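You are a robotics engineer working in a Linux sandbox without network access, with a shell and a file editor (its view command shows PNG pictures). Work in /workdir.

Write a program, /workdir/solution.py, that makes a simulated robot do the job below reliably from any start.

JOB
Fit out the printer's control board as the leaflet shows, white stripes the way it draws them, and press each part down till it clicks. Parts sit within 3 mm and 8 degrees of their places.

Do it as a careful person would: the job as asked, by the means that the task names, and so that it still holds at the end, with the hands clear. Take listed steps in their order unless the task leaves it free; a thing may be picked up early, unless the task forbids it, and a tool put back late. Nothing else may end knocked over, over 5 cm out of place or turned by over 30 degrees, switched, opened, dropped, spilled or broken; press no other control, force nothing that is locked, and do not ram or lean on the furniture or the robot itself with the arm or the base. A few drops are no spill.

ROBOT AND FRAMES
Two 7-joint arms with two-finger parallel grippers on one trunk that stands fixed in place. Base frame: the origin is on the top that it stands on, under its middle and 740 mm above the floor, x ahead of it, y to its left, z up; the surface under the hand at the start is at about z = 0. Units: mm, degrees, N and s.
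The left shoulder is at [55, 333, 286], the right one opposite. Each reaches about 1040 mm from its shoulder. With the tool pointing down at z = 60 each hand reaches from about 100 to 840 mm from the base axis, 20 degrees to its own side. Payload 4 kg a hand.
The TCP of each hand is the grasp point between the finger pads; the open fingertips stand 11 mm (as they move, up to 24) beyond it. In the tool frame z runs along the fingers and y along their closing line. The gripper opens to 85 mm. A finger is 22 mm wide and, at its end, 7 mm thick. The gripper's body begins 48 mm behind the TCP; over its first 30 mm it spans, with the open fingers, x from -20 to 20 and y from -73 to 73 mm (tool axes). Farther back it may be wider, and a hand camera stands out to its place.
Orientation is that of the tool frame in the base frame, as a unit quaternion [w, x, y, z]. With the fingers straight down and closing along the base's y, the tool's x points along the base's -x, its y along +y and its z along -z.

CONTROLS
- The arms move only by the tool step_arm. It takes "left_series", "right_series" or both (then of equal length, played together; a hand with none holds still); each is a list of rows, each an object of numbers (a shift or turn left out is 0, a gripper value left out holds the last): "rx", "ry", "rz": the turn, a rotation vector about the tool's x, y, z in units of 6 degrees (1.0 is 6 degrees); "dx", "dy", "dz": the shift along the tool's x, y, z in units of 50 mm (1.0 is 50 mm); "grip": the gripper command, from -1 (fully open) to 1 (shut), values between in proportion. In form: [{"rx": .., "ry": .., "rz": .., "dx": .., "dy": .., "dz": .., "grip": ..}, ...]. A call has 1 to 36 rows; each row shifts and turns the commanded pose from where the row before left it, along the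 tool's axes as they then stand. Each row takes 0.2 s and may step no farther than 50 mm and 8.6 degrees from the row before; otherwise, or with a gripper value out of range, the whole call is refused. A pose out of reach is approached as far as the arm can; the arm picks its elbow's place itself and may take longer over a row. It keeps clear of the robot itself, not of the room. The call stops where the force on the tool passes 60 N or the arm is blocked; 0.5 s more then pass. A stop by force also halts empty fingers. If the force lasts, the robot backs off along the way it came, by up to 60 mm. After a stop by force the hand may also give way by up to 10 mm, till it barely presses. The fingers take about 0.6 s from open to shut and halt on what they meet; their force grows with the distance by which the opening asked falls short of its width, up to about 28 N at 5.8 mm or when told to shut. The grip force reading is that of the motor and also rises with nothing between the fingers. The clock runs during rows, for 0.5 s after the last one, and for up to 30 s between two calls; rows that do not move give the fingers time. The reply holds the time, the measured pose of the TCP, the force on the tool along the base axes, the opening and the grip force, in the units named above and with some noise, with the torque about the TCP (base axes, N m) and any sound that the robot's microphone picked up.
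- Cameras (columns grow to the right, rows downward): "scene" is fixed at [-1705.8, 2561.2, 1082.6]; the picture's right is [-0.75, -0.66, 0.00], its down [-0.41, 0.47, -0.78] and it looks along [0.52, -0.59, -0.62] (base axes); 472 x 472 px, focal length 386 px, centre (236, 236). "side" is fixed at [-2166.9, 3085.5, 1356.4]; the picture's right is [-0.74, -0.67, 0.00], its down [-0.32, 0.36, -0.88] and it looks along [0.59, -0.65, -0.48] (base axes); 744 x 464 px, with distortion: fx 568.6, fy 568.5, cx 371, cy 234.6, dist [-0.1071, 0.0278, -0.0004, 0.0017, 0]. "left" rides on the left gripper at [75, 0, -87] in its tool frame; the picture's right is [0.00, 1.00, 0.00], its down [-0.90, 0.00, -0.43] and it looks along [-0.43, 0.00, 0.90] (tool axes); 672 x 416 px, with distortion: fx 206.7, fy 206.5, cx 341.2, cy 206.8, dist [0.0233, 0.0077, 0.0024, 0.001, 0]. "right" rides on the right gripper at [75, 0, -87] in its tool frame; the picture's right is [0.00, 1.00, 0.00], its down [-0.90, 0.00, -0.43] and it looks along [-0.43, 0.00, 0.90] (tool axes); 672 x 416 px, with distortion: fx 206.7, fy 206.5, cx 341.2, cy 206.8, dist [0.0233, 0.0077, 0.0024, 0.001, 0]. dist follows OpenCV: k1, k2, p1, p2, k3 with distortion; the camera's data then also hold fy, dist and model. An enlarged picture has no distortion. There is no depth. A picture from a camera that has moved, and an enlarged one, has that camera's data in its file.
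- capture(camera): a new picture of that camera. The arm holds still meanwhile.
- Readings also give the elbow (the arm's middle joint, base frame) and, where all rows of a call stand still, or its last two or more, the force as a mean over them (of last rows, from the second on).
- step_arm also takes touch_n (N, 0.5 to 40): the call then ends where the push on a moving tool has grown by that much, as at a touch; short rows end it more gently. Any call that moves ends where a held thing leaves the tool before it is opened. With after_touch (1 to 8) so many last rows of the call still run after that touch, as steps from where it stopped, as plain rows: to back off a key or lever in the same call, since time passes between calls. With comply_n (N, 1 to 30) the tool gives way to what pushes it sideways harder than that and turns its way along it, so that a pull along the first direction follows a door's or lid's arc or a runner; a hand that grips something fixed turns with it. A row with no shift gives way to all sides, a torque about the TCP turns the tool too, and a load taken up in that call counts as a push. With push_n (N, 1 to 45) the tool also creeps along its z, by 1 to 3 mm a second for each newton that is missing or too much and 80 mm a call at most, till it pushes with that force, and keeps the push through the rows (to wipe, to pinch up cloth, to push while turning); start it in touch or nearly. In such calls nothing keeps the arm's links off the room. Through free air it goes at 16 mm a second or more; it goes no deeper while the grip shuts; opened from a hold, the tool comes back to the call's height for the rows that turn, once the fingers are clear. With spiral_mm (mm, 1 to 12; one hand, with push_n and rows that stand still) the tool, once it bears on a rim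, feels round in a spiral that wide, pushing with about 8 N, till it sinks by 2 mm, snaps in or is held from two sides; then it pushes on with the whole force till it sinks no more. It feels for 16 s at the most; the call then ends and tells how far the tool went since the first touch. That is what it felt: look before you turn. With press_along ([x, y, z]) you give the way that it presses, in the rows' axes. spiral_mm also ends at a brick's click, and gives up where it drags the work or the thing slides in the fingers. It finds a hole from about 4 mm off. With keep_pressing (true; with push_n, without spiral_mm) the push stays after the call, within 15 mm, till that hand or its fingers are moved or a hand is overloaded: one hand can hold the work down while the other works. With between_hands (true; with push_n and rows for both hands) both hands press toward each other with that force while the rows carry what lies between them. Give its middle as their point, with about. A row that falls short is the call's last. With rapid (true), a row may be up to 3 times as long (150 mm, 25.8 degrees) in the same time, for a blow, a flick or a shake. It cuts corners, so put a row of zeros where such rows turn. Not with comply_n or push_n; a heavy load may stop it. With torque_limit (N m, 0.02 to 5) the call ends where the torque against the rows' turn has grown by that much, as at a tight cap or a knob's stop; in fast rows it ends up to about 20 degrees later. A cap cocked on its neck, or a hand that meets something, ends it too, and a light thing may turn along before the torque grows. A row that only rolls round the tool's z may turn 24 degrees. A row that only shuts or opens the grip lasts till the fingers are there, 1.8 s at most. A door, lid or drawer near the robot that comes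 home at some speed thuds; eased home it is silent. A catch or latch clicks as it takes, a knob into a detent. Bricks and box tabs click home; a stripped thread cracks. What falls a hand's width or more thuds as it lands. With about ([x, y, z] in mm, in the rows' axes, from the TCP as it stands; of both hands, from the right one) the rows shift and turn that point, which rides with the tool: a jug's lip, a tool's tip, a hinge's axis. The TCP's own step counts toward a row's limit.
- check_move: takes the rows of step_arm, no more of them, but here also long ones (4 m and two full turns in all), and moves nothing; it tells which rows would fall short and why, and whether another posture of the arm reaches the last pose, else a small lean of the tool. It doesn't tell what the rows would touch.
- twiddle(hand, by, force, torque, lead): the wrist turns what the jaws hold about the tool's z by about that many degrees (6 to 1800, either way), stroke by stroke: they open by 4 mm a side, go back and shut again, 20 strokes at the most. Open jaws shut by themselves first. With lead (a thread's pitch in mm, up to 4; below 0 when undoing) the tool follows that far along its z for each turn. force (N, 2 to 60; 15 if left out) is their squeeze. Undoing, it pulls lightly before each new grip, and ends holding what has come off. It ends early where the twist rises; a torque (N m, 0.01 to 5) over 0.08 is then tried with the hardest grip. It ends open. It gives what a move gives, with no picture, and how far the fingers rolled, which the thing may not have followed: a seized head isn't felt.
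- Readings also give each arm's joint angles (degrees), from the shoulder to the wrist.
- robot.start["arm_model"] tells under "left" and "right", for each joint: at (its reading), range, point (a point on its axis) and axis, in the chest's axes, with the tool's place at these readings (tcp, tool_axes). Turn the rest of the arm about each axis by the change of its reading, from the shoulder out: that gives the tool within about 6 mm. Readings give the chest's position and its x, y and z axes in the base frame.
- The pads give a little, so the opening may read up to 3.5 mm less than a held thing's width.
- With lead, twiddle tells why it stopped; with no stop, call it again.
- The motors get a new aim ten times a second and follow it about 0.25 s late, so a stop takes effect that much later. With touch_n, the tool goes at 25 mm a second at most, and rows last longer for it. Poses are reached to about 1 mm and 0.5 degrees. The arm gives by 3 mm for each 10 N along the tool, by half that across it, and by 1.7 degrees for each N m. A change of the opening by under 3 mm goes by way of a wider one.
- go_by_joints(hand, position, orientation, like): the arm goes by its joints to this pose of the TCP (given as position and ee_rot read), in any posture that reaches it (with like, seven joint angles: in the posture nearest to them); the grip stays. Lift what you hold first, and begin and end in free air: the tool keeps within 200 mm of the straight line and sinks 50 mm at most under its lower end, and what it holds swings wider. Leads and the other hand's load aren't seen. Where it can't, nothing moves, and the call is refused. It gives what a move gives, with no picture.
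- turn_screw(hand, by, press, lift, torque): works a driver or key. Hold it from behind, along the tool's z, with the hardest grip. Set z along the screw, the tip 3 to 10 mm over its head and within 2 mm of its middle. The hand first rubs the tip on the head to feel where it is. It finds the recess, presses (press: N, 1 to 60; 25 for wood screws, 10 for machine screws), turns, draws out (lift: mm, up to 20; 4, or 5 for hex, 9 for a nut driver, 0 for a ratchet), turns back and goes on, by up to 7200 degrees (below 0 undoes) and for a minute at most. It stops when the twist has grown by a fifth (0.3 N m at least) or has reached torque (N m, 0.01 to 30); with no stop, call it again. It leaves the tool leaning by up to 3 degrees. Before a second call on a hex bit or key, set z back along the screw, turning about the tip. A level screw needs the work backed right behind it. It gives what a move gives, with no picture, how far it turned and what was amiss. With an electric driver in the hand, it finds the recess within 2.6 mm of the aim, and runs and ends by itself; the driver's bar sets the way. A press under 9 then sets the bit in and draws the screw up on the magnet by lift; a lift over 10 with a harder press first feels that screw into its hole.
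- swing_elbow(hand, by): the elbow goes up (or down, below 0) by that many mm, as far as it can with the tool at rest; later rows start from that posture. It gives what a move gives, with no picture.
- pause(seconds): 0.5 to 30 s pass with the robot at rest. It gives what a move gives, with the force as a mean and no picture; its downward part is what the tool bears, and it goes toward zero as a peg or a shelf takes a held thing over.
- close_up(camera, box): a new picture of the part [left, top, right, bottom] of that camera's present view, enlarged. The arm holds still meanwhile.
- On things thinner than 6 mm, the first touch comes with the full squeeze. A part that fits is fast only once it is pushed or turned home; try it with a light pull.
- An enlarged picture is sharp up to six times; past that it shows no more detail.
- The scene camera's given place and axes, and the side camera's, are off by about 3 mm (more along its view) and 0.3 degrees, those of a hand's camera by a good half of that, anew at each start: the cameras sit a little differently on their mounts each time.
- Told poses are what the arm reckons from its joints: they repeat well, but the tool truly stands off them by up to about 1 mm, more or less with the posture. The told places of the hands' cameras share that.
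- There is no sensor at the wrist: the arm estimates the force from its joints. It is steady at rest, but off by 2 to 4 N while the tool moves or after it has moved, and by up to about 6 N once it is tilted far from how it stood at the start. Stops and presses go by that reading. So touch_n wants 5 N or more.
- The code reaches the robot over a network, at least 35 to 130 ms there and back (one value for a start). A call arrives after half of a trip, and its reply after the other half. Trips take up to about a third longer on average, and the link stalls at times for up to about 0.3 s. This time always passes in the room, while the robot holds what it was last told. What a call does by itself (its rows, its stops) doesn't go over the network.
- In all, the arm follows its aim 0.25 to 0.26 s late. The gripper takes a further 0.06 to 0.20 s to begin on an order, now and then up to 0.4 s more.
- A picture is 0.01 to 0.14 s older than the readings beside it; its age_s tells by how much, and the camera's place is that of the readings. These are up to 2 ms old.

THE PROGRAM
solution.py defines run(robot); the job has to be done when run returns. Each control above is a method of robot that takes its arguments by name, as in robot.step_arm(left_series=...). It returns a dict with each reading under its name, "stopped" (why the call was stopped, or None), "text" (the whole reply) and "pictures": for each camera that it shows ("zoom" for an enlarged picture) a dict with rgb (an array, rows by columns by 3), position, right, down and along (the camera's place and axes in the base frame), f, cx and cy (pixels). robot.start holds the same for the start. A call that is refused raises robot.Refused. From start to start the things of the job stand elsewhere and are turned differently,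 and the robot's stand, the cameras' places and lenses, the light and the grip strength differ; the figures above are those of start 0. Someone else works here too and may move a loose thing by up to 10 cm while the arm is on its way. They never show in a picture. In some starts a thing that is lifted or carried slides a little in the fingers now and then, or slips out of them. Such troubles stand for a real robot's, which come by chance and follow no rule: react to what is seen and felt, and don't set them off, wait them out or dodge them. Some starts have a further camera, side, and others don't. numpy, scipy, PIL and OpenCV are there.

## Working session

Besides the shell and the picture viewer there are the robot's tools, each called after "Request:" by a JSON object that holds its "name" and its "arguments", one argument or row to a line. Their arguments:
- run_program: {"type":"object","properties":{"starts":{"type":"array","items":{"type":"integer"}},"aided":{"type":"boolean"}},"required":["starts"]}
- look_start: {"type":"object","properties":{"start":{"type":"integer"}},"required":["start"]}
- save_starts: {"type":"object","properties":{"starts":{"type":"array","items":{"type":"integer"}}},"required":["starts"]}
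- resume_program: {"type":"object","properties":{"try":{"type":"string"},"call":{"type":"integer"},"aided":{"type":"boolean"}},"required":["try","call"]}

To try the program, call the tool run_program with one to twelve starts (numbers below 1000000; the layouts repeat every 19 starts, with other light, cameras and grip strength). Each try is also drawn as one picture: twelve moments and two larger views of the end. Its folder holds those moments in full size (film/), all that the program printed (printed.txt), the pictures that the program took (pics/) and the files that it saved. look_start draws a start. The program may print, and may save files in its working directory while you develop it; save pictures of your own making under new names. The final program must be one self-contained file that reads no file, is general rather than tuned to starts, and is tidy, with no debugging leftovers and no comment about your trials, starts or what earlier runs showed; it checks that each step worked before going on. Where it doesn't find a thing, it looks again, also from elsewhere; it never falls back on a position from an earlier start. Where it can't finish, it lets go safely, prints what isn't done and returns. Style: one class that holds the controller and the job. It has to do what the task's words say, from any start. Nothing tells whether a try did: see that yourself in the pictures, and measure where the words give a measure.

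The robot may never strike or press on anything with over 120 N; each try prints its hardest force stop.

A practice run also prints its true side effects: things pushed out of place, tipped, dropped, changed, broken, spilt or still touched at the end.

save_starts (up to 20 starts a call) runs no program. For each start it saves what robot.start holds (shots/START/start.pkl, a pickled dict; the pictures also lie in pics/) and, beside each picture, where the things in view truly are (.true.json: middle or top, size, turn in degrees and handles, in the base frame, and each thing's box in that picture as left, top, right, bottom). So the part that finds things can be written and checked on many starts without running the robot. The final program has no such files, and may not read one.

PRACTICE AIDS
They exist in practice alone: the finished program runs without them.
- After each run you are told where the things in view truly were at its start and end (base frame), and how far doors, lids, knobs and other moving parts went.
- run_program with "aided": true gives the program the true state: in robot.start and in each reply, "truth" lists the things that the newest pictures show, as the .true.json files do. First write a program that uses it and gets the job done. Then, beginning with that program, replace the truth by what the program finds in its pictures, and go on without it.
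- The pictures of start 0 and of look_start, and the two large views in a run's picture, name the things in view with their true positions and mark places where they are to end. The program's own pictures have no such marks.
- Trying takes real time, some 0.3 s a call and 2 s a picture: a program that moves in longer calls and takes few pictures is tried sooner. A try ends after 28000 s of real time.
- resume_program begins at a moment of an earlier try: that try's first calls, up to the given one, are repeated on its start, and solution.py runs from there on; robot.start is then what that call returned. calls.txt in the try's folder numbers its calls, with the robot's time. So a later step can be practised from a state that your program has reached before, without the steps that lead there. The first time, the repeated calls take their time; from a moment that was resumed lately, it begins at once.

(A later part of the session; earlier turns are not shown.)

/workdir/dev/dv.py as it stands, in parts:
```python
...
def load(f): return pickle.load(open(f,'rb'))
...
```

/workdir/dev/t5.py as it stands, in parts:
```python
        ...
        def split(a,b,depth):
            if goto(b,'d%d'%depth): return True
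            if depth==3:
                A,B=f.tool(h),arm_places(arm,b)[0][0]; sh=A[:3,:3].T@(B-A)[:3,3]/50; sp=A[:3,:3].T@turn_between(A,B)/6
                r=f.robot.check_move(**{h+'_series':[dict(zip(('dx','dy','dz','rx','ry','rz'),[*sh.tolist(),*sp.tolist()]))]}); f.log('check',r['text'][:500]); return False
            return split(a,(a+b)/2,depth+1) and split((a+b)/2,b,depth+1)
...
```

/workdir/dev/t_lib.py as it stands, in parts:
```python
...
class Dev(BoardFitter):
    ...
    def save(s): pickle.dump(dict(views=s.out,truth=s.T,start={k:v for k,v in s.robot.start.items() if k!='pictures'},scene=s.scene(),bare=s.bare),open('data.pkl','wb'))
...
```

Request:
{"name": "run_program", "arguments": {
  "starts": [173,174,175,176,178,179,180,181]
}}

```text
start 173: the program ran to its end; ended at 1390 s after 712 calls; force stops 0; side effects: none; picture: runs/032_start173/film.png
truly, at the start (base frame, mm): control board middle [364.0, 113.0, 21.0], turned -91.0 degrees; purple motor driver middle [231.0, 193.0, 7.0], turned -109.0 degrees; green motor driver middle [608.0, 453.0, 7.0], turned -36.0 degrees; red motor driver middle [561.0, 439.0, 7.0], turned 47.0 degrees; orange motor driver middle [244.0, 321.0, 14.0], turned 176.0 degrees; bed relay middle [214.0, 62.0, 12.0], turned 38.0 degrees; blue fuse middle [255.0, 8.0, 3.0], turned 164.0 degrees; red fuse middle [150.0, 49.0, 3.0], turned -75.0 degrees; grey terminal plug middle [178.0, 141.0, 12.0], turned -1.0 degrees; green heat sink middle [305.0, 504.0, 7.0], turned 142.0 degrees; red heat sink middle [285.0, 253.0, 7.0], turned -139.0 degrees; fan bridge middle [438.0, 460.0, 24.0], turned -90.0 degrees; board leaflet middle [532.0, 111.0, 133.0], turned -91.0 degrees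; right module tray middle [268.0, -100.0, 7.0], turned -90.0 degrees; left module tray middle [271.0, 388.0, 7.0], turned -95.0 degrees
truly, at the end (base frame, mm): control board middle [364.0, 113.0, 21.0], turned -91.0 degrees; green motor driver middle [394.0, 129.0, 32.0], turned -91.0 degrees; red motor driver middle [393.0, 97.0, 32.0], turned -90.0 degrees; processor module middle [337.0, 113.0, 32.0], turned -90.0 degrees; bed relay middle [337.0, 77.0, 37.0], turned -91.0 degrees; blue fuse middle [338.0, 147.0, 34.0], turned 89.0 degrees; red fuse middle [338.0, 175.0, 34.0], turned 90.0 degrees; green terminal plug middle [321.0, 43.0, 37.0], turned -91.0 degrees; grey terminal plug middle [354.0, 43.0, 37.0], turned -91.0 degrees; green heat sink middle [392.0, 129.0, 44.0], turned 0.0 degrees; fan bridge middle [394.0, 113.0, 46.0], turned -90.0 degrees; blue lead middle [263.0, -590.0, 3.0]; yellow lead middle [287.0, -530.0, 3.0]; red lead middle [311.0, -590.0, 3.0]; black plug middle [335.0, -580.0, 8.0], turned 180.0 degrees
All parts are fitted and have clicked.

start 174: the program ran to its end; ended at 1360 s after 747 calls; force stops 0; side effects: none; picture: runs/032_start174/film.png
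truly, at the start (base frame, mm): control board middle [189.0, -31.0, 21.0], turned 93.0 degrees; purple motor driver middle [327.0, 59.0, 7.0], turned -173.0 degrees; green motor driver middle [388.0, 205.0, 11.0], turned 123.0 degrees; red motor driver middle [253.0, 302.0, 11.0], turned -143.0 degrees; orange motor driver middle [429.0, -52.0, 7.0], turned -151.0 degrees; processor module middle [359.0, -178.0, 15.0], turned 175.0 degrees; bed relay middle [306.0, -372.0, 12.0], turned -15.0 degrees; green terminal plug middle [393.0, -305.0, 16.0], turned -41.0 degrees; purple heat sink middle [331.0, 361.0, 7.0], turned 121.0 degrees; green heat sink middle [418.0, 66.0, 7.0], turned -71.0 degrees; red heat sink middle [399.0, 297.0, 11.0], turned -174.0 degrees; orange heat sink middle [268.0, 430.0, 7.0], turned -151.0 degrees; fan bridge middle [314.0, 118.0, 24.0], turned -4.0 degrees; board leaflet middle [579.0, -12.0, 133.0], turned -89.0 degrees; left module tray middle [318.0, 250.0, 7.0], turned -90.0 degrees; right module tray middle [316.0, -241.0, 7.0], turned -93.0 degrees
truly, at the end (base frame, mm): control board middle [189.0, -31.0, 21.0], turned 93.0 degrees; purple motor driver middle [161.0, -80.0, 32.0], turned 93.0 degrees; green motor driver middle [160.0, -48.0, 32.0], turned 93.0 degrees; red motor driver middle [158.0, -16.0, 32.0], turned 93.0 degrees; orange motor driver middle [156.0, 15.0, 32.0], turned 93.0 degrees; processor module middle [216.0, -29.0, 32.0], turned 93.0 degrees; bed relay middle [214.0, 7.0, 37.0], turned -87.0 degrees; blue fuse middle [218.0, -63.0, 34.0], turned -87.0 degrees; red fuse middle [219.0, -91.0, 34.0], turned -87.0 degrees; green terminal plug middle [227.0, 41.0, 37.0], turned 93.0 degrees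; grey terminal plug middle [194.0, 40.0, 37.0], turned 93.0 degrees; purple heat sink middle [163.0, -80.0, 44.0], turned 3.0 degrees; green heat sink middle [162.0, -48.0, 44.0], turned 93.0 degrees; red heat sink middle [160.0, -16.0, 44.0], turned 93.0 degrees; orange heat sink middle [158.0, 16.0, 44.0], turned 93.0 degrees; fan bridge middle [159.0, -32.0, 46.0], turned -87.0 degrees
All parts are fitted and have clicked.

start 175: the program ran to its end; ended at 884 s after 521 calls; force stops 0; side effects: none; picture: runs/032_start175/film.png
truly, at the start (base frame, mm): control board middle [417.0, 102.0, 21.0], turned -90.0 degrees; purple motor driver middle [281.0, 15.0, 7.0], turned -78.0 degrees; green motor driver middle [273.0, 197.0, 7.0], turned -129.0 degrees; orange motor driver middle [399.0, 331.0, 11.0], turned -142.0 degrees; processor module middle [215.0, 147.0, 7.0], turned 129.0 degrees; bed relay middle [219.0, 63.0, 12.0], turned 90.0 degrees; blue fuse middle [402.0, -203.0, 11.0], turned 1.0 degrees; red fuse middle [352.0, -71.0, 7.0], turned -89.0 degrees; green terminal plug middle [305.0, 55.0, 12.0], turned -29.0 degrees; grey terminal plug middle [293.0, -272.0, 12.0], turned 89.0 degrees; purple heat sink middle [289.0, 477.0, 7.0], turned 21.0 degrees; green heat sink middle [223.0, 286.0, 11.0], turned -101.0 degrees; red heat sink middle [191.0, 257.0, 7.0], turned -29.0 degrees; orange heat sink middle [153.0, 344.0, 7.0], turned 162.0 degrees; fan bridge middle [554.0, 422.0, 24.0], turned 51.0 degrees; board leaflet middle [586.0, 102.0, 133.0], turned -90.0 degrees
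truly, at the end (base frame, mm): control board middle [418.0, 101.0, 21.0], turned -90.0 degrees; purple motor driver middle [447.0, 150.0, 32.0], turned -90.0 degrees; green motor driver middle [448.0, 118.0, 32.0], turned -90.0 degrees; orange motor driver middle [448.0, 54.0, 32.0], turned -90.0 degrees; processor module middle [391.0, 101.0, 32.0], turned -90.0 degrees; bed relay middle [391.0, 65.0, 37.0], turned 90.0 degrees; blue fuse middle [391.0, 135.0, 34.0], turned 90.0 degrees; red fuse middle [391.0, 163.0, 34.0], turned -90.0 degrees; green terminal plug middle [376.0, 31.0, 36.0], turned -90.0 degrees; grey terminal plug middle [409.0, 31.0, 37.0], turned -90.0 degrees; purple heat sink middle [445.0, 150.0, 44.0], turned -90.0 degrees; green heat sink middle [446.0, 118.0, 44.0], turned -90.0 degrees; red heat sink middle [446.0, 86.0, 44.0], turned 180.0 degrees; orange heat sink middle [446.0, 54.0, 44.0], turned -90.0 degrees; fan bridge middle [448.0, 102.0, 46.0], turned 90.0 degrees
All parts are fitted and have clicked.

start 176: the program ran to its end; ended at 869 s after 536 calls; force stops 0; side effects: none; picture: runs/032_start176/film.png
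truly, at the start (base frame, mm): control board middle [458.0, -50.0, 21.0], turned -90.0 degrees; purple motor driver middle [429.0, 375.0, 7.0], turned 68.0 degrees; green motor driver middle [387.0, 150.0, 11.0], turned 81.0 degrees; red motor driver middle [362.0, 328.0, 7.0], turned -115.0 degrees; orange motor driver middle [327.0, 56.0, 7.0], turned 26.0 degrees; processor module middle [423.0, -384.0, 15.0], turned 160.0 degrees; blue fuse middle [334.0, -165.0, 3.0], turned -120.0 degrees; green terminal plug middle [438.0, -186.0, 12.0], turned -54.0 degrees; purple heat sink middle [304.0, 96.0, 7.0], turned -155.0 degrees; green heat sink middle [417.0, 194.0, 11.0], turned 155.0 degrees; red heat sink middle [282.0, -89.0, 7.0], turned -106.0 degrees; orange heat sink middle [303.0, -18.0, 7.0], turned 7.0 degrees; fan bridge middle [556.0, 316.0, 24.0], turned -63.0 degrees; board leaflet middle [626.0, -50.0, 133.0], turned -90.0 degrees; left module tray middle [362.0, 208.0, 7.0], turned -92.0 degrees; right module tray middle [383.0, -322.0, 7.0], turned -86.0 degrees
truly, at the end (base frame, mm): control board middle [458.0, -50.0, 21.0], turned -90.0 degrees; purple motor driver middle [488.0, -2.0, 32.0], turned -90.0 degrees; green motor driver middle [488.0, -34.0, 32.0], turned -90.0 degrees; red motor driver middle [488.0, -66.0, 32.0], turned -90.0 degrees; orange motor driver middle [488.0, -98.0, 32.0], turned -90.0 degrees; processor module middle [431.0, -50.0, 32.0], turned -90.0 degrees; bed relay middle [431.0, -86.0, 37.0], turned 90.0 degrees; blue fuse middle [431.0, -16.0, 34.0], turned 91.0 degrees; green terminal plug middle [416.0, -120.0, 37.0], turned -90.0 degrees; grey terminal plug middle [450.0, -120.0, 37.0], turned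 -90.0 degrees; purple heat sink middle [486.0, -2.0, 44.0], turned -180.0 degrees; green heat sink middle [486.0, -34.0, 44.0], turned 90.0 degrees; red heat sink middle [486.0, -66.0, 44.0], turned -90.0 degrees; orange heat sink middle [486.0, -98.0, 44.0], turned 0.0 degrees; fan bridge middle [488.0, -50.0, 46.0], turned -90.0 degrees
All parts are fitted and have clicked.

start 178: the program ran to its end; ended at 1273 s after 723 calls; force stops 0; side effects: none; picture: runs/032_start178/film.png
truly, at the start (base frame, mm): control board middle [454.0, -63.0, 21.0], turned -90.0 degrees; purple motor driver middle [316.0, 83.0, 7.0], turned 164.0 degrees; green motor driver middle [446.0, 212.0, 11.0], turned -128.0 degrees; red motor driver middle [230.0, 41.0, 7.0], turned 138.0 degrees; processor module middle [408.0, -240.0, 13.0], turned -24.0 degrees; bed relay middle [233.0, -95.0, 12.0], turned 54.0 degrees; blue fuse middle [396.0, -334.0, 11.0], turned -155.0 degrees; red fuse middle [311.0, -107.0, 3.0], turned -75.0 degrees; purple heat sink middle [295.0, -27.0, 7.0], turned 13.0 degrees; green heat sink middle [275.0, -63.0, 7.0], turned -63.0 degrees; red heat sink middle [407.0, 71.0, 7.0], turned -45.0 degrees; orange heat sink middle [272.0, 44.0, 7.0], turned 16.0 degrees; fan bridge middle [574.0, 290.0, 24.0], turned 116.0 degrees; left module tray middle [357.0, 224.0, 7.0], turned -79.0 degrees; board leaflet middle [622.0, -62.0, 133.0], turned -90.0 degrees; right module tray middle [364.0, -328.0, 7.0], turned -98.0 degrees
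truly, at the end (base frame, mm): control board middle [454.0, -64.0, 21.0], turned -90.0 degrees; purple motor driver middle [484.0, -15.0, 32.0], turned -90.0 degrees; green motor driver middle [484.0, -47.0, 32.0], turned -90.0 degrees; processor module middle [427.0, -64.0, 32.0], turned -90.0 degrees; bed relay middle [427.0, -100.0, 37.0], turned 90.0 degrees; blue fuse middle [427.0, -30.0, 34.0], turned 90.0 degrees; red fuse middle [427.0, -2.0, 34.0], turned 90.0 degrees; green terminal plug middle [412.0, -134.0, 37.0], turned -90.0 degrees; grey terminal plug middle [446.0, -134.0, 37.0], turned -90.0 degrees; purple heat sink middle [482.0, -15.0, 44.0], turned 0.0 degrees; red heat sink middle [482.0, -79.0, 44.0], turned -89.0 degrees; fan bridge middle [484.0, -63.0, 46.0], turned 90.0 degrees
All parts are fitted and have clicked.

start 179: the program ran to its end; ended at 1195 s after 639 calls; force stops 0; side effects: none; picture: runs/032_start179/film.png
truly, at the start (base frame, mm): control board middle [254.0, 66.0, 21.0], turned -131.0 degrees; purple motor driver middle [466.0, 119.0, 7.0], turned -2.0 degrees; green motor driver middle [236.0, 423.0, 7.0], turned 160.0 degrees; red motor driver middle [430.0, 455.0, 7.0], turned -12.0 degrees; orange motor driver middle [290.0, 229.0, 15.0], turned 150.0 degrees; processor module middle [315.0, -377.0, 7.0], turned 16.0 degrees; bed relay middle [440.0, -219.0, 16.0], turned 162.0 degrees; blue fuse middle [418.0, -91.0, 3.0], turned -136.0 degrees; red fuse middle [279.0, -89.0, 3.0], turned 32.0 degrees; green terminal plug middle [435.0, -270.0, 16.0], turned 95.0 degrees; grey terminal plug middle [417.0, -50.0, 12.0], turned 31.0 degrees; purple heat sink middle [303.0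, 454.0, 7.0], turned 32.0 degrees; green heat sink middle [466.0, 462.0, 7.0], turned -154.0 degrees; orange heat sink middle [374.0, 413.0, 7.0], turned -142.0 degrees; fan bridge middle [600.0, 355.0, 24.0], turned -139.0 degrees; board leaflet middle [632.0, 12.0, 133.0], turned -89.0 degrees
truly, at the end (base frame, mm): control board middle [254.0, 66.0, 21.0], turned -131.0 degrees; purple motor driver middle [308.0, 83.0, 32.0], turned -131.0 degrees; green motor driver middle [287.0, 58.0, 32.0], turned -130.0 degrees; red motor driver middle [266.0, 34.0, 32.0], turned -131.0 degrees; orange motor driver middle [245.0, 10.0, 32.0], turned -131.0 degrees; processor module middle [233.0, 84.0, 32.0], turned -131.0 degrees; bed relay middle [210.0, 56.0, 37.0], turned -131.0 degrees; blue fuse middle [256.0, 109.0, 34.0], turned -130.0 degrees; red fuse middle [274.0, 130.0, 34.0], turned 49.0 degrees; green terminal plug middle [176.0, 40.0, 37.0], turned -131.0 degrees; grey terminal plug middle [201.0, 18.0, 37.0], turned -131.0 degrees; purple heat sink middle [306.0, 84.0, 44.0], turned -41.0 degrees; green heat sink middle [285.0, 60.0, 44.0], turned 50.0 degrees; orange heat sink middle [244.0, 11.0, 44.0], turned 139.0 degrees; fan bridge middle [276.0, 46.0, 46.0], turned 49.0 degrees
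All parts are fitted and have clicked.

start 180: the program ran to its end; ended at 911 s after 543 calls; force stops 0; side effects: none; picture: runs/032_start180/film.png
truly, at the start (base frame, mm): control board middle [461.0, 7.0, 21.0], turned -92.0 degrees; purple motor driver middle [357.0, 95.0, 7.0], turned -156.0 degrees; green motor driver middle [296.0, 131.0, 7.0], turned 172.0 degrees; red motor driver middle [452.0, 253.0, 11.0], turned 126.0 degrees; processor module middle [280.0, -187.0, 17.0], turned 64.0 degrees; bed relay middle [498.0, -187.0, 12.0], turned 9.0 degrees; red fuse middle [375.0, -228.0, 7.0], turned -167.0 degrees; green terminal plug middle [340.0, 20.0, 12.0], turned 87.0 degrees; grey terminal plug middle [444.0, -207.0, 16.0], turned 43.0 degrees; purple heat sink middle [437.0, 150.0, 7.0], turned 95.0 degrees; green heat sink middle [293.0, 61.0, 7.0], turned 136.0 degrees; red heat sink middle [333.0, -88.0, 7.0], turned -3.0 degrees; orange heat sink middle [434.0, 401.0, 7.0], turned -82.0 degrees; fan bridge middle [549.0, 327.0, 24.0], turned 99.0 degrees; board leaflet middle [630.0, 2.0, 133.0], turned -92.0 degrees; left module tray middle [370.0, 281.0, 7.0], turned -97.0 degrees
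truly, at the end (base frame, mm): control board middle [462.0, 7.0, 21.0], turned -92.0 degrees; purple motor driver middle [493.0, 54.0, 32.0], turned -92.0 degrees; green motor driver middle [492.0, 22.0, 32.0], turned -92.0 degrees; red motor driver middle [491.0, -10.0, 32.0], turned -92.0 degrees; processor module middle [435.0, 8.0, 32.0], turned -92.0 degrees; bed relay middle [434.0, -28.0, 37.0], turned -92.0 degrees; blue fuse middle [436.0, 42.0, 34.0], turned 88.0 degrees; red fuse middle [437.0, 70.0, 34.0], turned 89.0 degrees; green terminal plug middle [418.0, -62.0, 36.0], turned -92.0 degrees; grey terminal plug middle [451.0, -63.0, 37.0], turned -91.0 degrees; purple heat sink middle [491.0, 54.0, 44.0], turned -2.0 degrees; green heat sink middle [490.0, 22.0, 44.0], turned 88.0 degrees; red heat sink middle [489.0, -10.0, 44.0], turned -92.0 degrees; orange heat sink middle [488.0, -42.0, 44.0], turned -2.0 degrees; fan bridge middle [492.0, 6.0, 46.0], turned 88.0 degrees
All parts are fitted and have clicked.

start 181: the program ran to its end; ended at 978 s after 575 calls; force stops 0; side effects: none; picture: runs/032_start181/film.png
truly, at the start (base frame, mm): control board middle [323.0, 188.0, 21.0], turned -176.0 degrees; green motor driver middle [306.0, 315.0, 7.0], turned -1.0 degrees; red motor driver middle [411.0, 553.0, 11.0], turned -95.0 degrees; orange motor driver middle [156.0, 418.0, 7.0], turned 79.0 degrees; processor module middle [471.0, 197.0, 7.0], turned 0.0 degrees; bed relay middle [421.0, 51.0, 16.0], turned 40.0 degrees; red fuse middle [182.0, 268.0, 3.0], turned 24.0 degrees; green terminal plug middle [212.0, 76.0, 12.0], turned 35.0 degrees; grey terminal plug middle [341.0, -163.0, 12.0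], turned 36.0 degrees; purple heat sink middle [375.0, 641.0, 7.0], turned 112.0 degrees; green heat sink middle [441.0, 462.0, 11.0], turned 46.0 degrees; red heat sink middle [560.0, 519.0, 7.0], turned -4.0 degrees; orange heat sink middle [357.0, 358.0, 7.0], turned -31.0 degrees; fan bridge middle [616.0, 634.0, 24.0], turned 134.0 degrees; left module tray middle [368.0, 500.0, 7.0], turned -90.0 degrees; right module tray middle [386.0, -16.0, 7.0], turned -91.0 degrees
truly, at the end (base frame, mm): control board middle [323.0, 188.0, 21.0], turned -175.0 degrees; green motor driver middle [341.0, 160.0, 32.0], turned -175.0 degrees; red motor driver middle [309.0, 157.0, 32.0], turned -175.0 degrees; processor module middle [321.0, 215.0, 32.0], turned -175.0 degrees; bed relay middle [285.0, 213.0, 37.0], turned 5.0 degrees; blue fuse middle [354.0, 217.0, 34.0], turned -176.0 degrees; green terminal plug middle [250.0, 225.0, 37.0], turned -175.0 degrees; grey terminal plug middle [252.0, 192.0, 37.0], turned -175.0 degrees; purple heat sink middle [373.0, 164.0, 44.0], turned 5.0 degrees; green heat sink middle [341.0, 162.0, 44.0], turned -85.0 degrees; red heat sink middle [309.0, 159.0, 44.0], turned -85.0 degrees; orange heat sink middle [277.0, 156.0, 44.0], turned -85.0 degrees; fan bridge middle [325.0, 158.0, 46.0], turned -175.0 degrees
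All parts are fitted and have clicked.
```

```bash
cd /workdir; cmp solution.py bak/final1.py && echo same; ls runs/032_start173 runs/032_start173/film; ls runs/032_start173/pics | tail -12; tail -22 runs/032_start173/calls.txt; cat runs/032_start173/printed.txt
```

```text
same
runs/032_start173:
calls.txt
film
film.png
pics
printed.txt
solution.py

runs/032_start173/film:
00_0s.png
01_58s.png
02_117s.png
03_181s.png
04_242s.png
05_331s.png
06_419s.png
07_597s.png
08_736s.png
09_1021s.png
10_1219s.png
11_1390s.png
746_zoom.json
746_zoom.png
749_zoom.json
749_zoom.png
750_zoom.json
750_zoom.png
752_zoom.json
752_zoom.png
753_zoom.json
753_zoom.png
761_zoom.json
761_zoom.png
691 1358.1 s step_arm
692 1359.8 s step_arm
693 1360.8 s step_arm
694 1362.2 s step_arm
695 1362.4 s close_up
696 1365.2 s go_by_joints
697 1367.9 s go_by_joints
698 1368.0 s close_up
699 1368.8 s close_up
700 1371.0 s step_arm
701 1371.2 s close_up
702 1371.5 s close_up
703 1373.2 s step_arm
704 1374.8 s step_arm
705 1377.2 s step_arm
706 1378.2 s step_arm
707 1379.5 s step_arm
708 1380.7 s step_arm
709 1381.8 s step_arm
710 1382.0 s close_up
711 1384.7 s go_by_joints
712 1389.5 s go_by_joints
All parts are fitted and have clicked.
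```

```bash
cd /workdir && cmp solution.py bak/final1.py && echo same && ls runs | tail -12 && ls runs/032_start173 runs/032_start173/pics | tail -40
```

```text
same
031_start169
031_start170
031_start171
031_start177
032_start173
032_start174
032_start175
032_start176
032_start178
032_start179
032_start180
032_start181
691_zoom.json
691_zoom.png
694_zoom.json
694_zoom.png
696_zoom.json
696_zoom.png
703_zoom.json
703_zoom.png
711_zoom.json
711_zoom.png
713_zoom.json
713_zoom.png
718_zoom.json
718_zoom.png
720_zoom.json
720_zoom.png
721_zoom.json
721_zoom.png
723_zoom.json
723_zoom.png
724_zoom.json
724_zoom.png
732_zoom.json
732_zoom.png
739_zoom.json
739_zoom.png
741_zoom.json
741_zoom.png
746_zoom.json
746_zoom.png
749_zoom.json
749_zoom.png
750_zoom.json
750_zoom.png
752_zoom.json
752_zoom.png
753_zoom.json
753_zoom.png
761_zoom.json
761_zoom.png
```

```bash
cd /workdir && ls runs/032_start173 runs/032_start173/film; for s in 173 174 175 176 178 179 180 181; do echo $s $(ls runs/032_start$s/pics/*_zoom.png | wc -l) $(wc -l < runs/032_start$s/calls.txt) $(tail -1 runs/032_start$s/calls.txt | cut -c1-120); done; tail -30 runs/032_start173/calls.txt | cut -c1-200
```

```text
runs/032_start173:
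calls.txt
film
film.png
pics
printed.txt
solution.py

runs/032_start173/film:
00_0s.png
01_58s.png
02_117s.png
03_181s.png
04_242s.png
05_331s.png
06_419s.png
07_597s.png
08_736s.png
09_1021s.png
10_1219s.png
11_1390s.png
173 250 712 712 1389.5 s go_by_joints
174 273 744 744 1360.4 s go_by_joints
175 192 520 520 883.6 s go_by_joints
176 200 536 536 869.1 s go_by_joints
178 272 723 723 1272.9 s go_by_joints
179 245 639 639 1194.6 s go_by_joints
180 200 542 542 910.6 s go_by_joints
181 204 575 575 977.5 s go_by_joints
683 1341.3 s go_by_joints
684 1344.4 s go_by_joints
685 1348.2 s go_by_joints
686 1349.5 s step_arm
687 1353.8 s go_by_joints
688 1353.9 s close_up
689 1355.8 s step_arm
690 1355.9 s close_up
691 1358.1 s step_arm
692 1359.8 s step_arm
693 1360.8 s step_arm
694 1362.2 s step_arm
695 1362.4 s close_up
696 1365.2 s go_by_joints
697 1367.9 s go_by_joints
698 1368.0 s close_up
699 1368.8 s close_up
700 1371.0 s step_arm
701 1371.2 s close_up
702 1371.5 s close_up
703 1373.2 s step_arm
704 1374.8 s step_arm
705 1377.2 s step_arm
706 1378.2 s step_arm
707 1379.5 s step_arm
708 1380.7 s step_arm
709 1381.8 s step_arm
710 1382.0 s close_up
711 1384.7 s go_by_joints
712 1389.5 s go_by_joints
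```

```bash
cd /workdir && cat > dev/mont_end.py <<'EOF'
import sys,glob,os
from PIL import Image, ImageDraw
run=sys.argv[1]; idx=[int(a) for a in sys.argv[2].split(',')]; out=sys.argv[3]
dirs=sorted(glob.glob(f'runs/{run}_start*'))
if len(sys.argv)>4: dirs=[d for d in dirs if d.split('start')[1] in sys.argv[4].split(',')]
W=int(os.environ.get('W',480))
ims=[]
for d in dirs:
    ps=sorted(glob.glob(d+'/pics/*_zoom.png'),key=lambda p:int(os.path.basename(p).split('_')[0]))
    for i in idx:
        im=Image.open(ps[i]).convert('RGB'); 
        h=int(im.height*W/im.width); im=im.resize((W,h),Image.LANCZOS)
        ImageDraw.Draw(im).text((3,3),d.split('start')[1]+' '+os.path.basename(ps[i]),fill=(255,255,0))
        ims.append(im)
cols=int(os.environ.get('C',4)); H=max(i.height for i in ims)
rows=(len(ims)+cols-1)//cols
M=Image.new('RGB',(cols*W,rows*H))
for k,im in enumerate(ims): M.paste(im,((k%cols)*W,(k//cols)*H))
M.save(out); print(M.size)
EOF
python dev/mont_end.py 032 -8,-7,-6,-5,-4,-3,-2,-1 /tmp/m1.png 173
```

```text
(1920, 594)
```

View /tmp/m1.png

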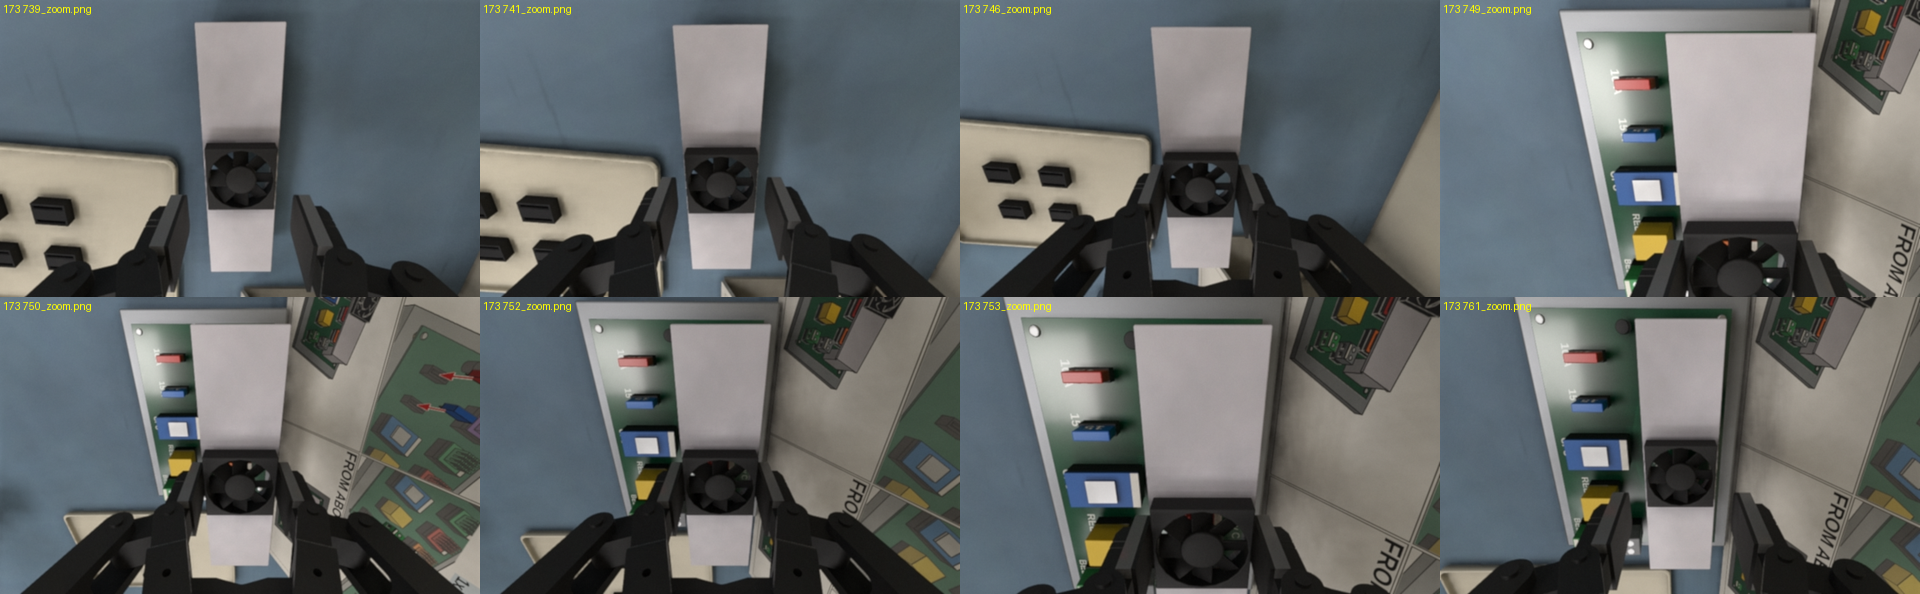

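```bash
cd /workdir && python dev/mont_end.py 032 -16,-15,-14,-13,-12,-11,-10,-9 /tmp/m1.png 173
```

```text
(1920, 594)
```

View /tmp/m1.png

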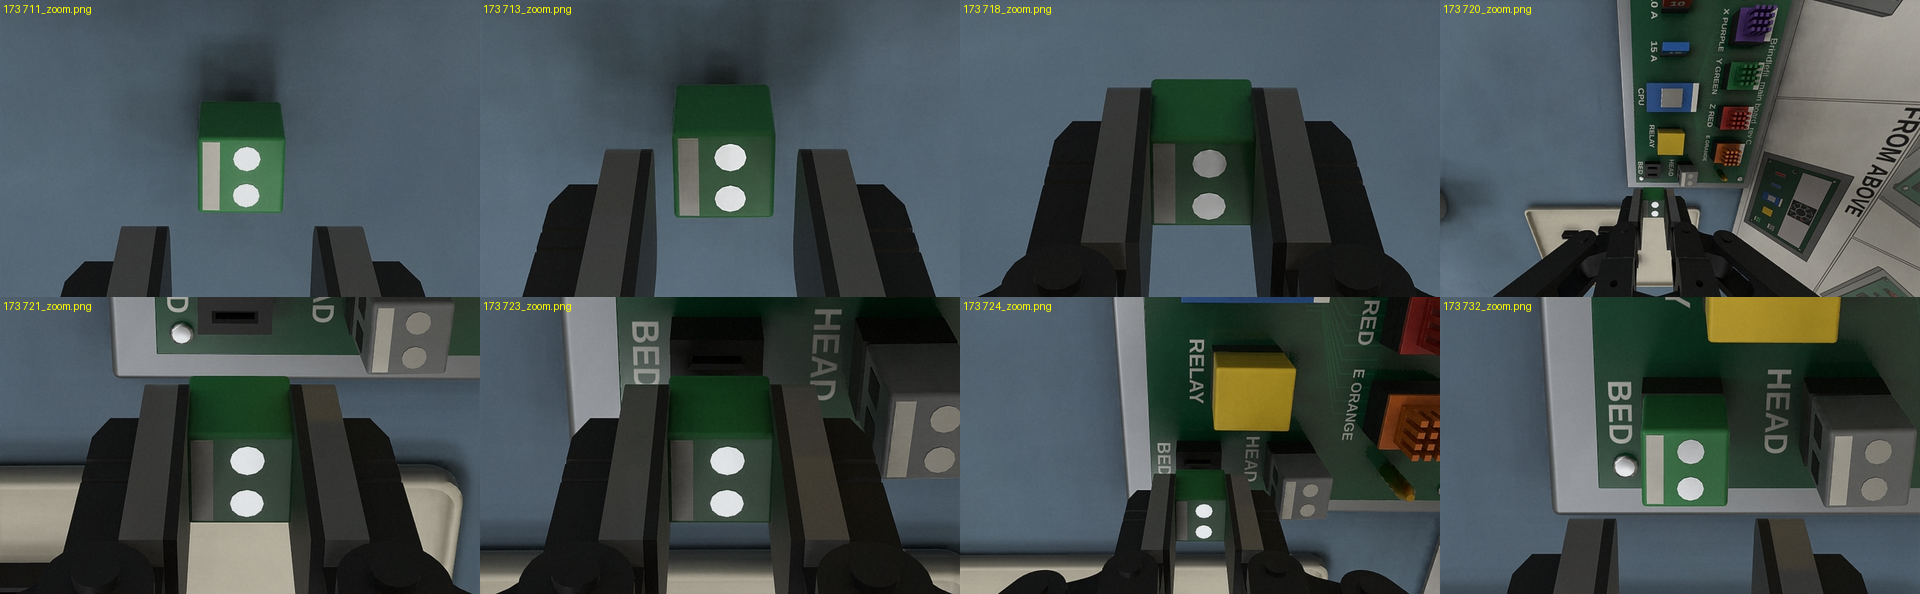

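```bash
cd /workdir && for s in 173 174 175 176 178 179 180 181; do python - <<EOF
import glob,os,json
ps=sorted(glob.glob('runs/032_start$s/pics/*_zoom.json'),key=lambda p:int(os.path.basename(p).split('_')[0]))
print($s,[(i-len(ps),int(json.load(open(ps[i]))['f'])) for i in range(len(ps)-22,len(ps))])
EOF
done
```

```text
173 [(-22, 1241), (-21, 1242), (-20, 1209), (-19, 1209), (-18, 1242), (-17, 1242), (-16, 1242), (-15, 1242), (-14, 1179), (-13, 246), (-12, 1183), (-11, 1183), (-10, 578), (-9, 1242), (-8, 386), (-7, 331), (-6, 296), (-5, 445), (-4, 297), (-3, 297), (-2, 409), (-1, 387)]
174 [(-22, 1165), (-21, 390), (-20, 1159), (-19, 1165), (-18, 538), (-17, 1242), (-16, 1226), (-15, 1241), (-14, 1135), (-13, 212), (-12, 1141), (-11, 1134), (-10, 601), (-9, 1241), (-8, 393), (-7, 348), (-6, 320), (-5, 393), (-4, 320), (-3, 320), (-2, 361), (-1, 391)]
175 [(-22, 1140), (-21, 395), (-20, 1135), (-19, 1135), (-18, 556), (-17, 1226), (-16, 1241), (-15, 1229), (-14, 1181), (-13, 545), (-12, 1181), (-11, 1181), (-10, 582), (-9, 1241), (-8, 384), (-7, 331), (-6, 294), (-5, 445), (-4, 294), (-3, 294), (-2, 407), (-1, 384)]
176 [(-22, 1131), (-21, 370), (-20, 1131), (-19, 1131), (-18, 582), (-17, 1242), (-16, 1228), (-15, 1231), (-14, 1179), (-13, 542), (-12, 1179), (-11, 1159), (-10, 578), (-9, 1228), (-8, 382), (-7, 330), (-6, 292), (-5, 448), (-4, 293), (-3, 293), (-2, 403), (-1, 382)]
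178 [(-22, 1242), (-21, 451), (-20, 1242), (-19, 1242), (-18, 539), (-17, 1228), (-16, 1241), (-15, 1241), (-14, 1180), (-13, 542), (-12, 1180), (-11, 1179), (-10, 578), (-9, 1226), (-8, 381), (-7, 329), (-6, 295), (-5, 443), (-4, 294), (-3, 295), (-2, 402), (-1, 384)]
179 [(-22, 1166), (-21, 372), (-20, 1166), (-19, 1159), (-18, 403), (-17, 1241), (-16, 1241), (-15, 1241), (-14, 1153), (-13, 338), (-12, 1153), (-11, 1153), (-10, 411), (-9, 1242), (-8, 387), (-7, 333), (-6, 297), (-5, 314), (-4, 305), (-3, 305), (-2, 279), (-1, 393)]
180 [(-22, 1149), (-21, 385), (-20, 1140), (-19, 1131), (-18, 538), (-17, 1242), (-16, 1242), (-15, 1242), (-14, 1169), (-13, 229), (-12, 1169), (-11, 1169), (-10, 548), (-9, 1242), (-8, 377), (-7, 322), (-6, 285), (-5, 432), (-4, 286), (-3, 286), (-2, 386), (-1, 377)]
181 [(-22, 1120), (-21, 212), (-20, 1120), (-19, 1120), (-18, 593), (-17, 1241), (-16, 1228), (-15, 1241), (-14, 1198), (-13, 246), (-12, 1198), (-11, 1198), (-10, 553), (-9, 1241), (-8, 382), (-7, 329), (-6, 292), (-5, 414), (-4, 292), (-3, 292), (-2, 374), (-1, 382)]
```

```bash
cd /workdir && cat > dev/mont_board.py <<'EOF'
import sys,glob,os,json
from PIL import Image, ImageDraw
run=sys.argv[1]; out=sys.argv[2]
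dirs=sorted(glob.glob(f'runs/{run}_start*'))
ims=[]
for d in dirs:
    ps=sorted(glob.glob(d+'/pics/*_zoom.png'),key=lambda p:int(os.path.basename(p).split('_')[0]))
    c=[(json.load(open(ps[i][:-4]+'.json'))['f'],i) for i in range(-22,-9)]
    for i in (min(c)[1],-1):
        im=Image.open(ps[i]).convert('RGB')
        im=im.crop((90,0,582,416)) if i!=-1 else im.crop((40,0,532,416))
        ImageDraw.Draw(im).text((3,3),d.split('start')[1]+' '+os.path.basename(ps[i]),fill=(255,255,0))
        ims.append(im)
W,H=492,416; cols=4; rows=(len(ims)+3)//4
M=Image.new('RGB',(cols*W,rows*H))
for k,im in enumerate(ims): M.paste(im,((k%cols)*W,(k//cols)*H))
M.save(out); print(M.size)
EOF
python dev/mont_board.py 032 /tmp/m1.png
```

```text
(1968, 1664)
```

View /tmp/m1.png

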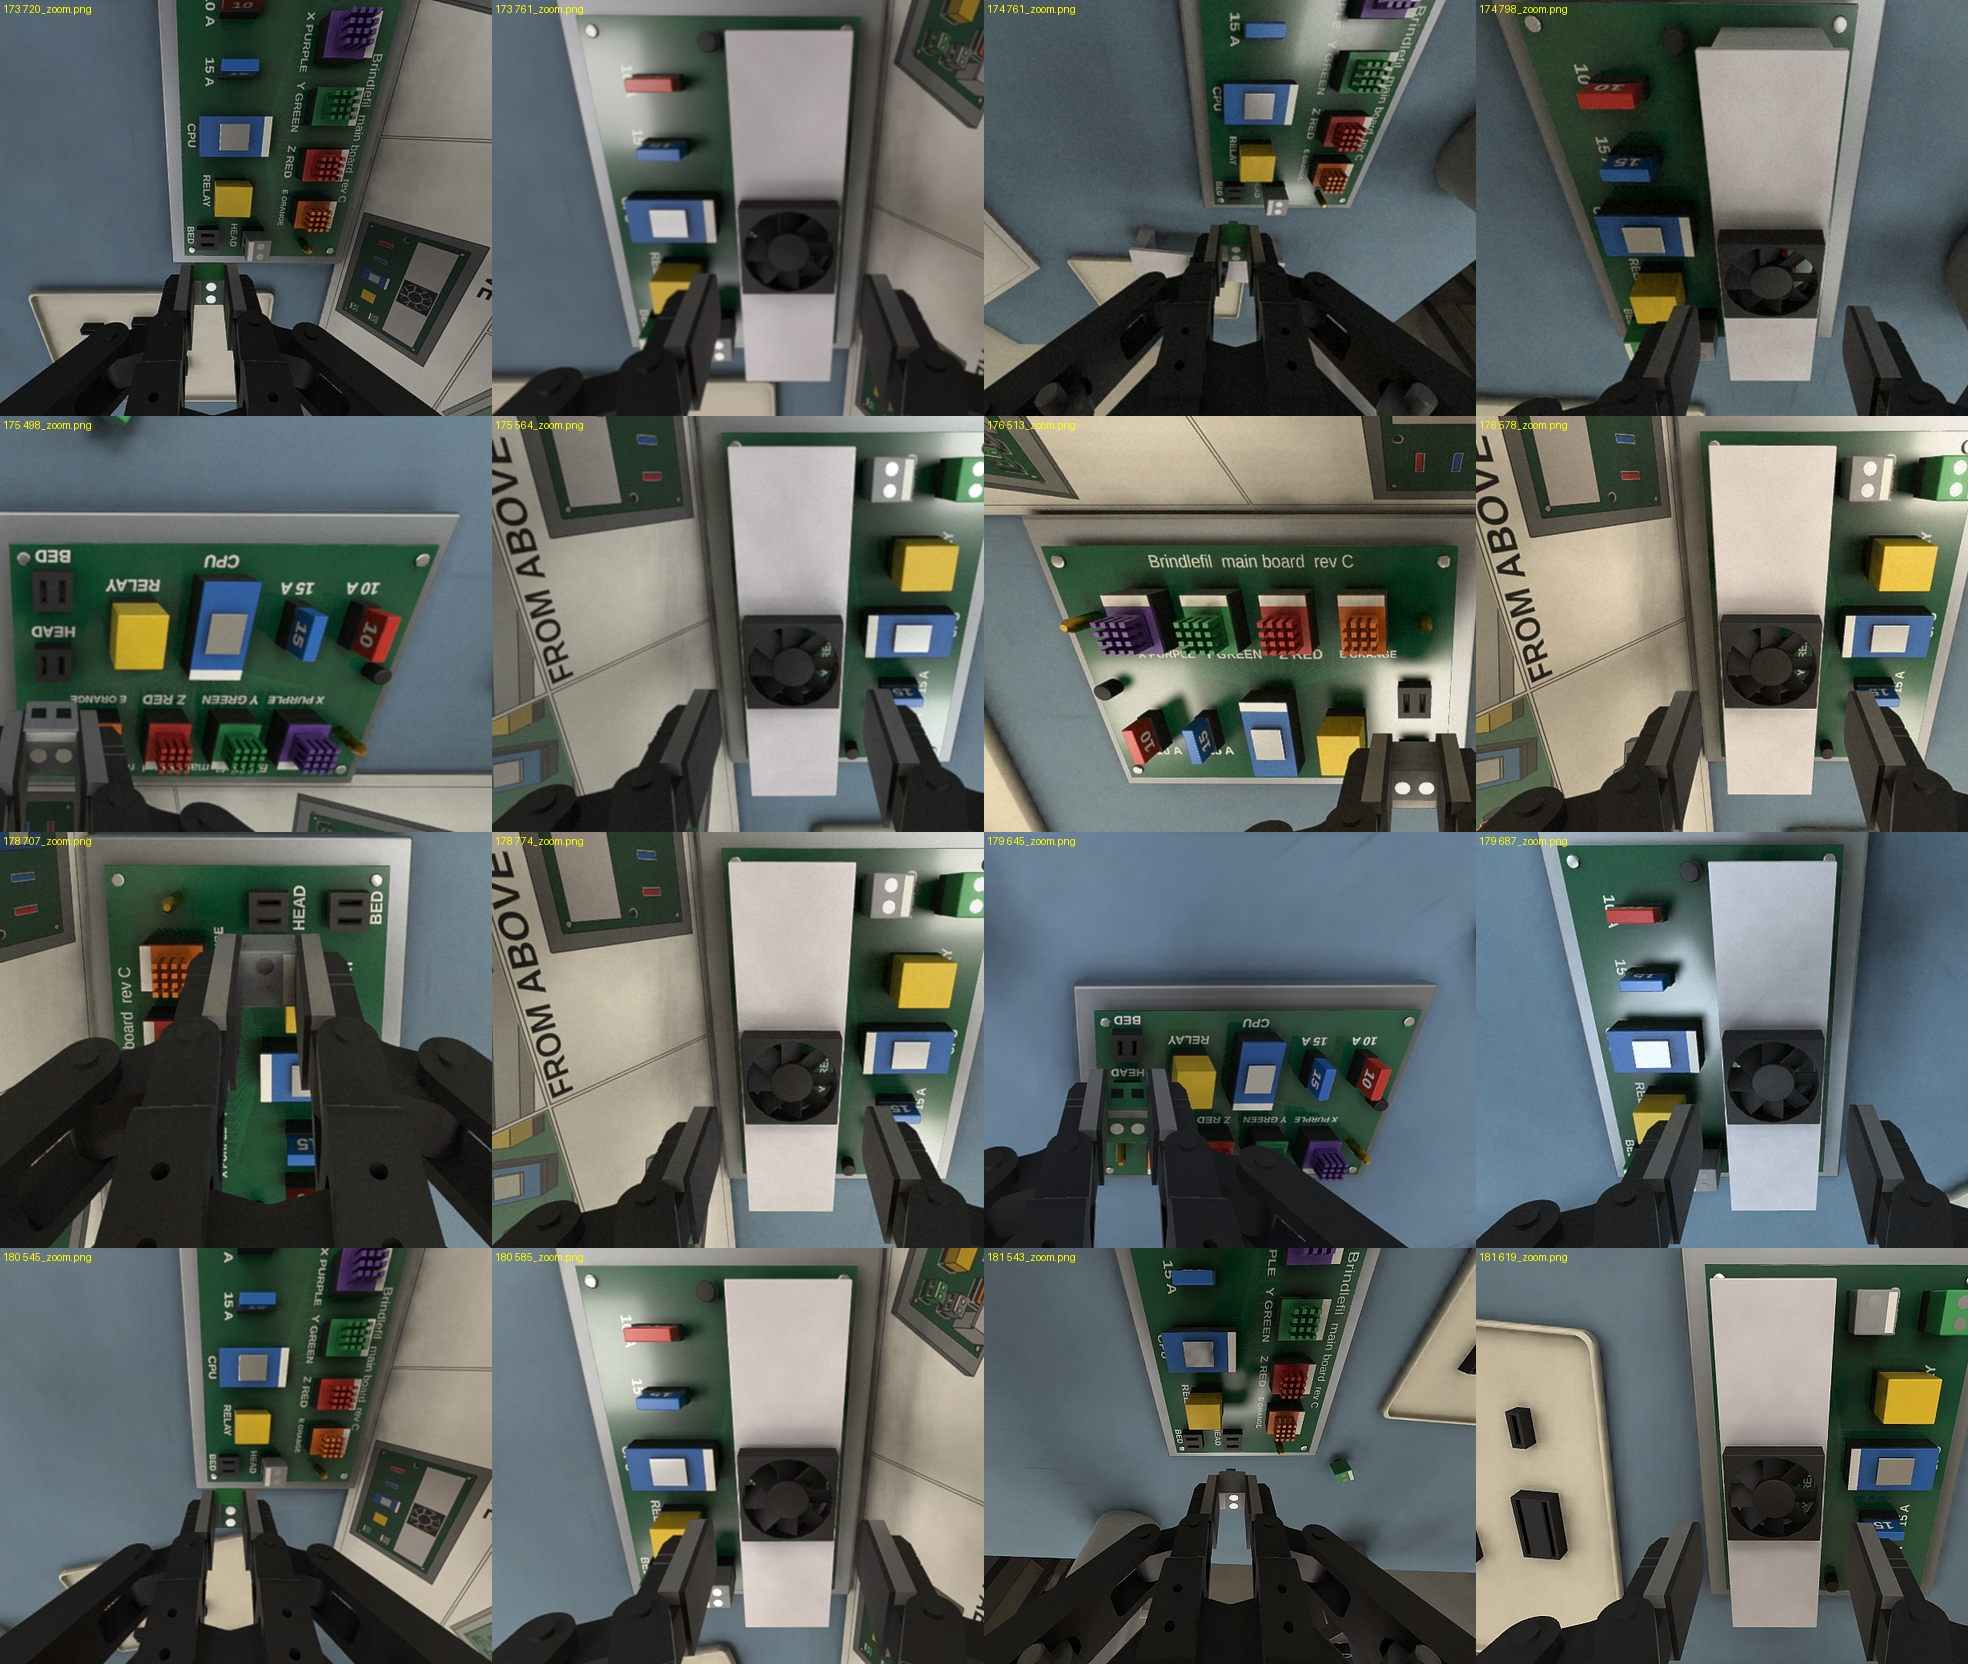

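```bash
cd /workdir && python - <<'EOF'
import glob,os,json
ps=sorted(glob.glob('runs/032_start178/pics/*_zoom.json'),key=lambda p:int(os.path.basename(p).split('_')[0]))
print([(i-len(ps),int(json.load(open(ps[i]))['f'])) for i in range(len(ps)-70,len(ps)) if json.load(open(ps[i]))['f']<600])
EOF
python dev/mont_end.py 032 -53,-45,-37,-34,-29,-26,-18,-10 /tmp/m1.png 178
```

```text
[(-66, 494), (-63, 563), (-58, 445), (-55, 556), (-50, 336), (-47, 570), (-42, 212), (-39, 519), (-29, 212), (-26, 590), (-21, 451), (-18, 539), (-13, 542), (-10, 578), (-8, 381), (-7, 329), (-6, 295), (-5, 443), (-4, 294), (-3, 295), (-2, 402), (-1, 384)]
(1920, 594)
```

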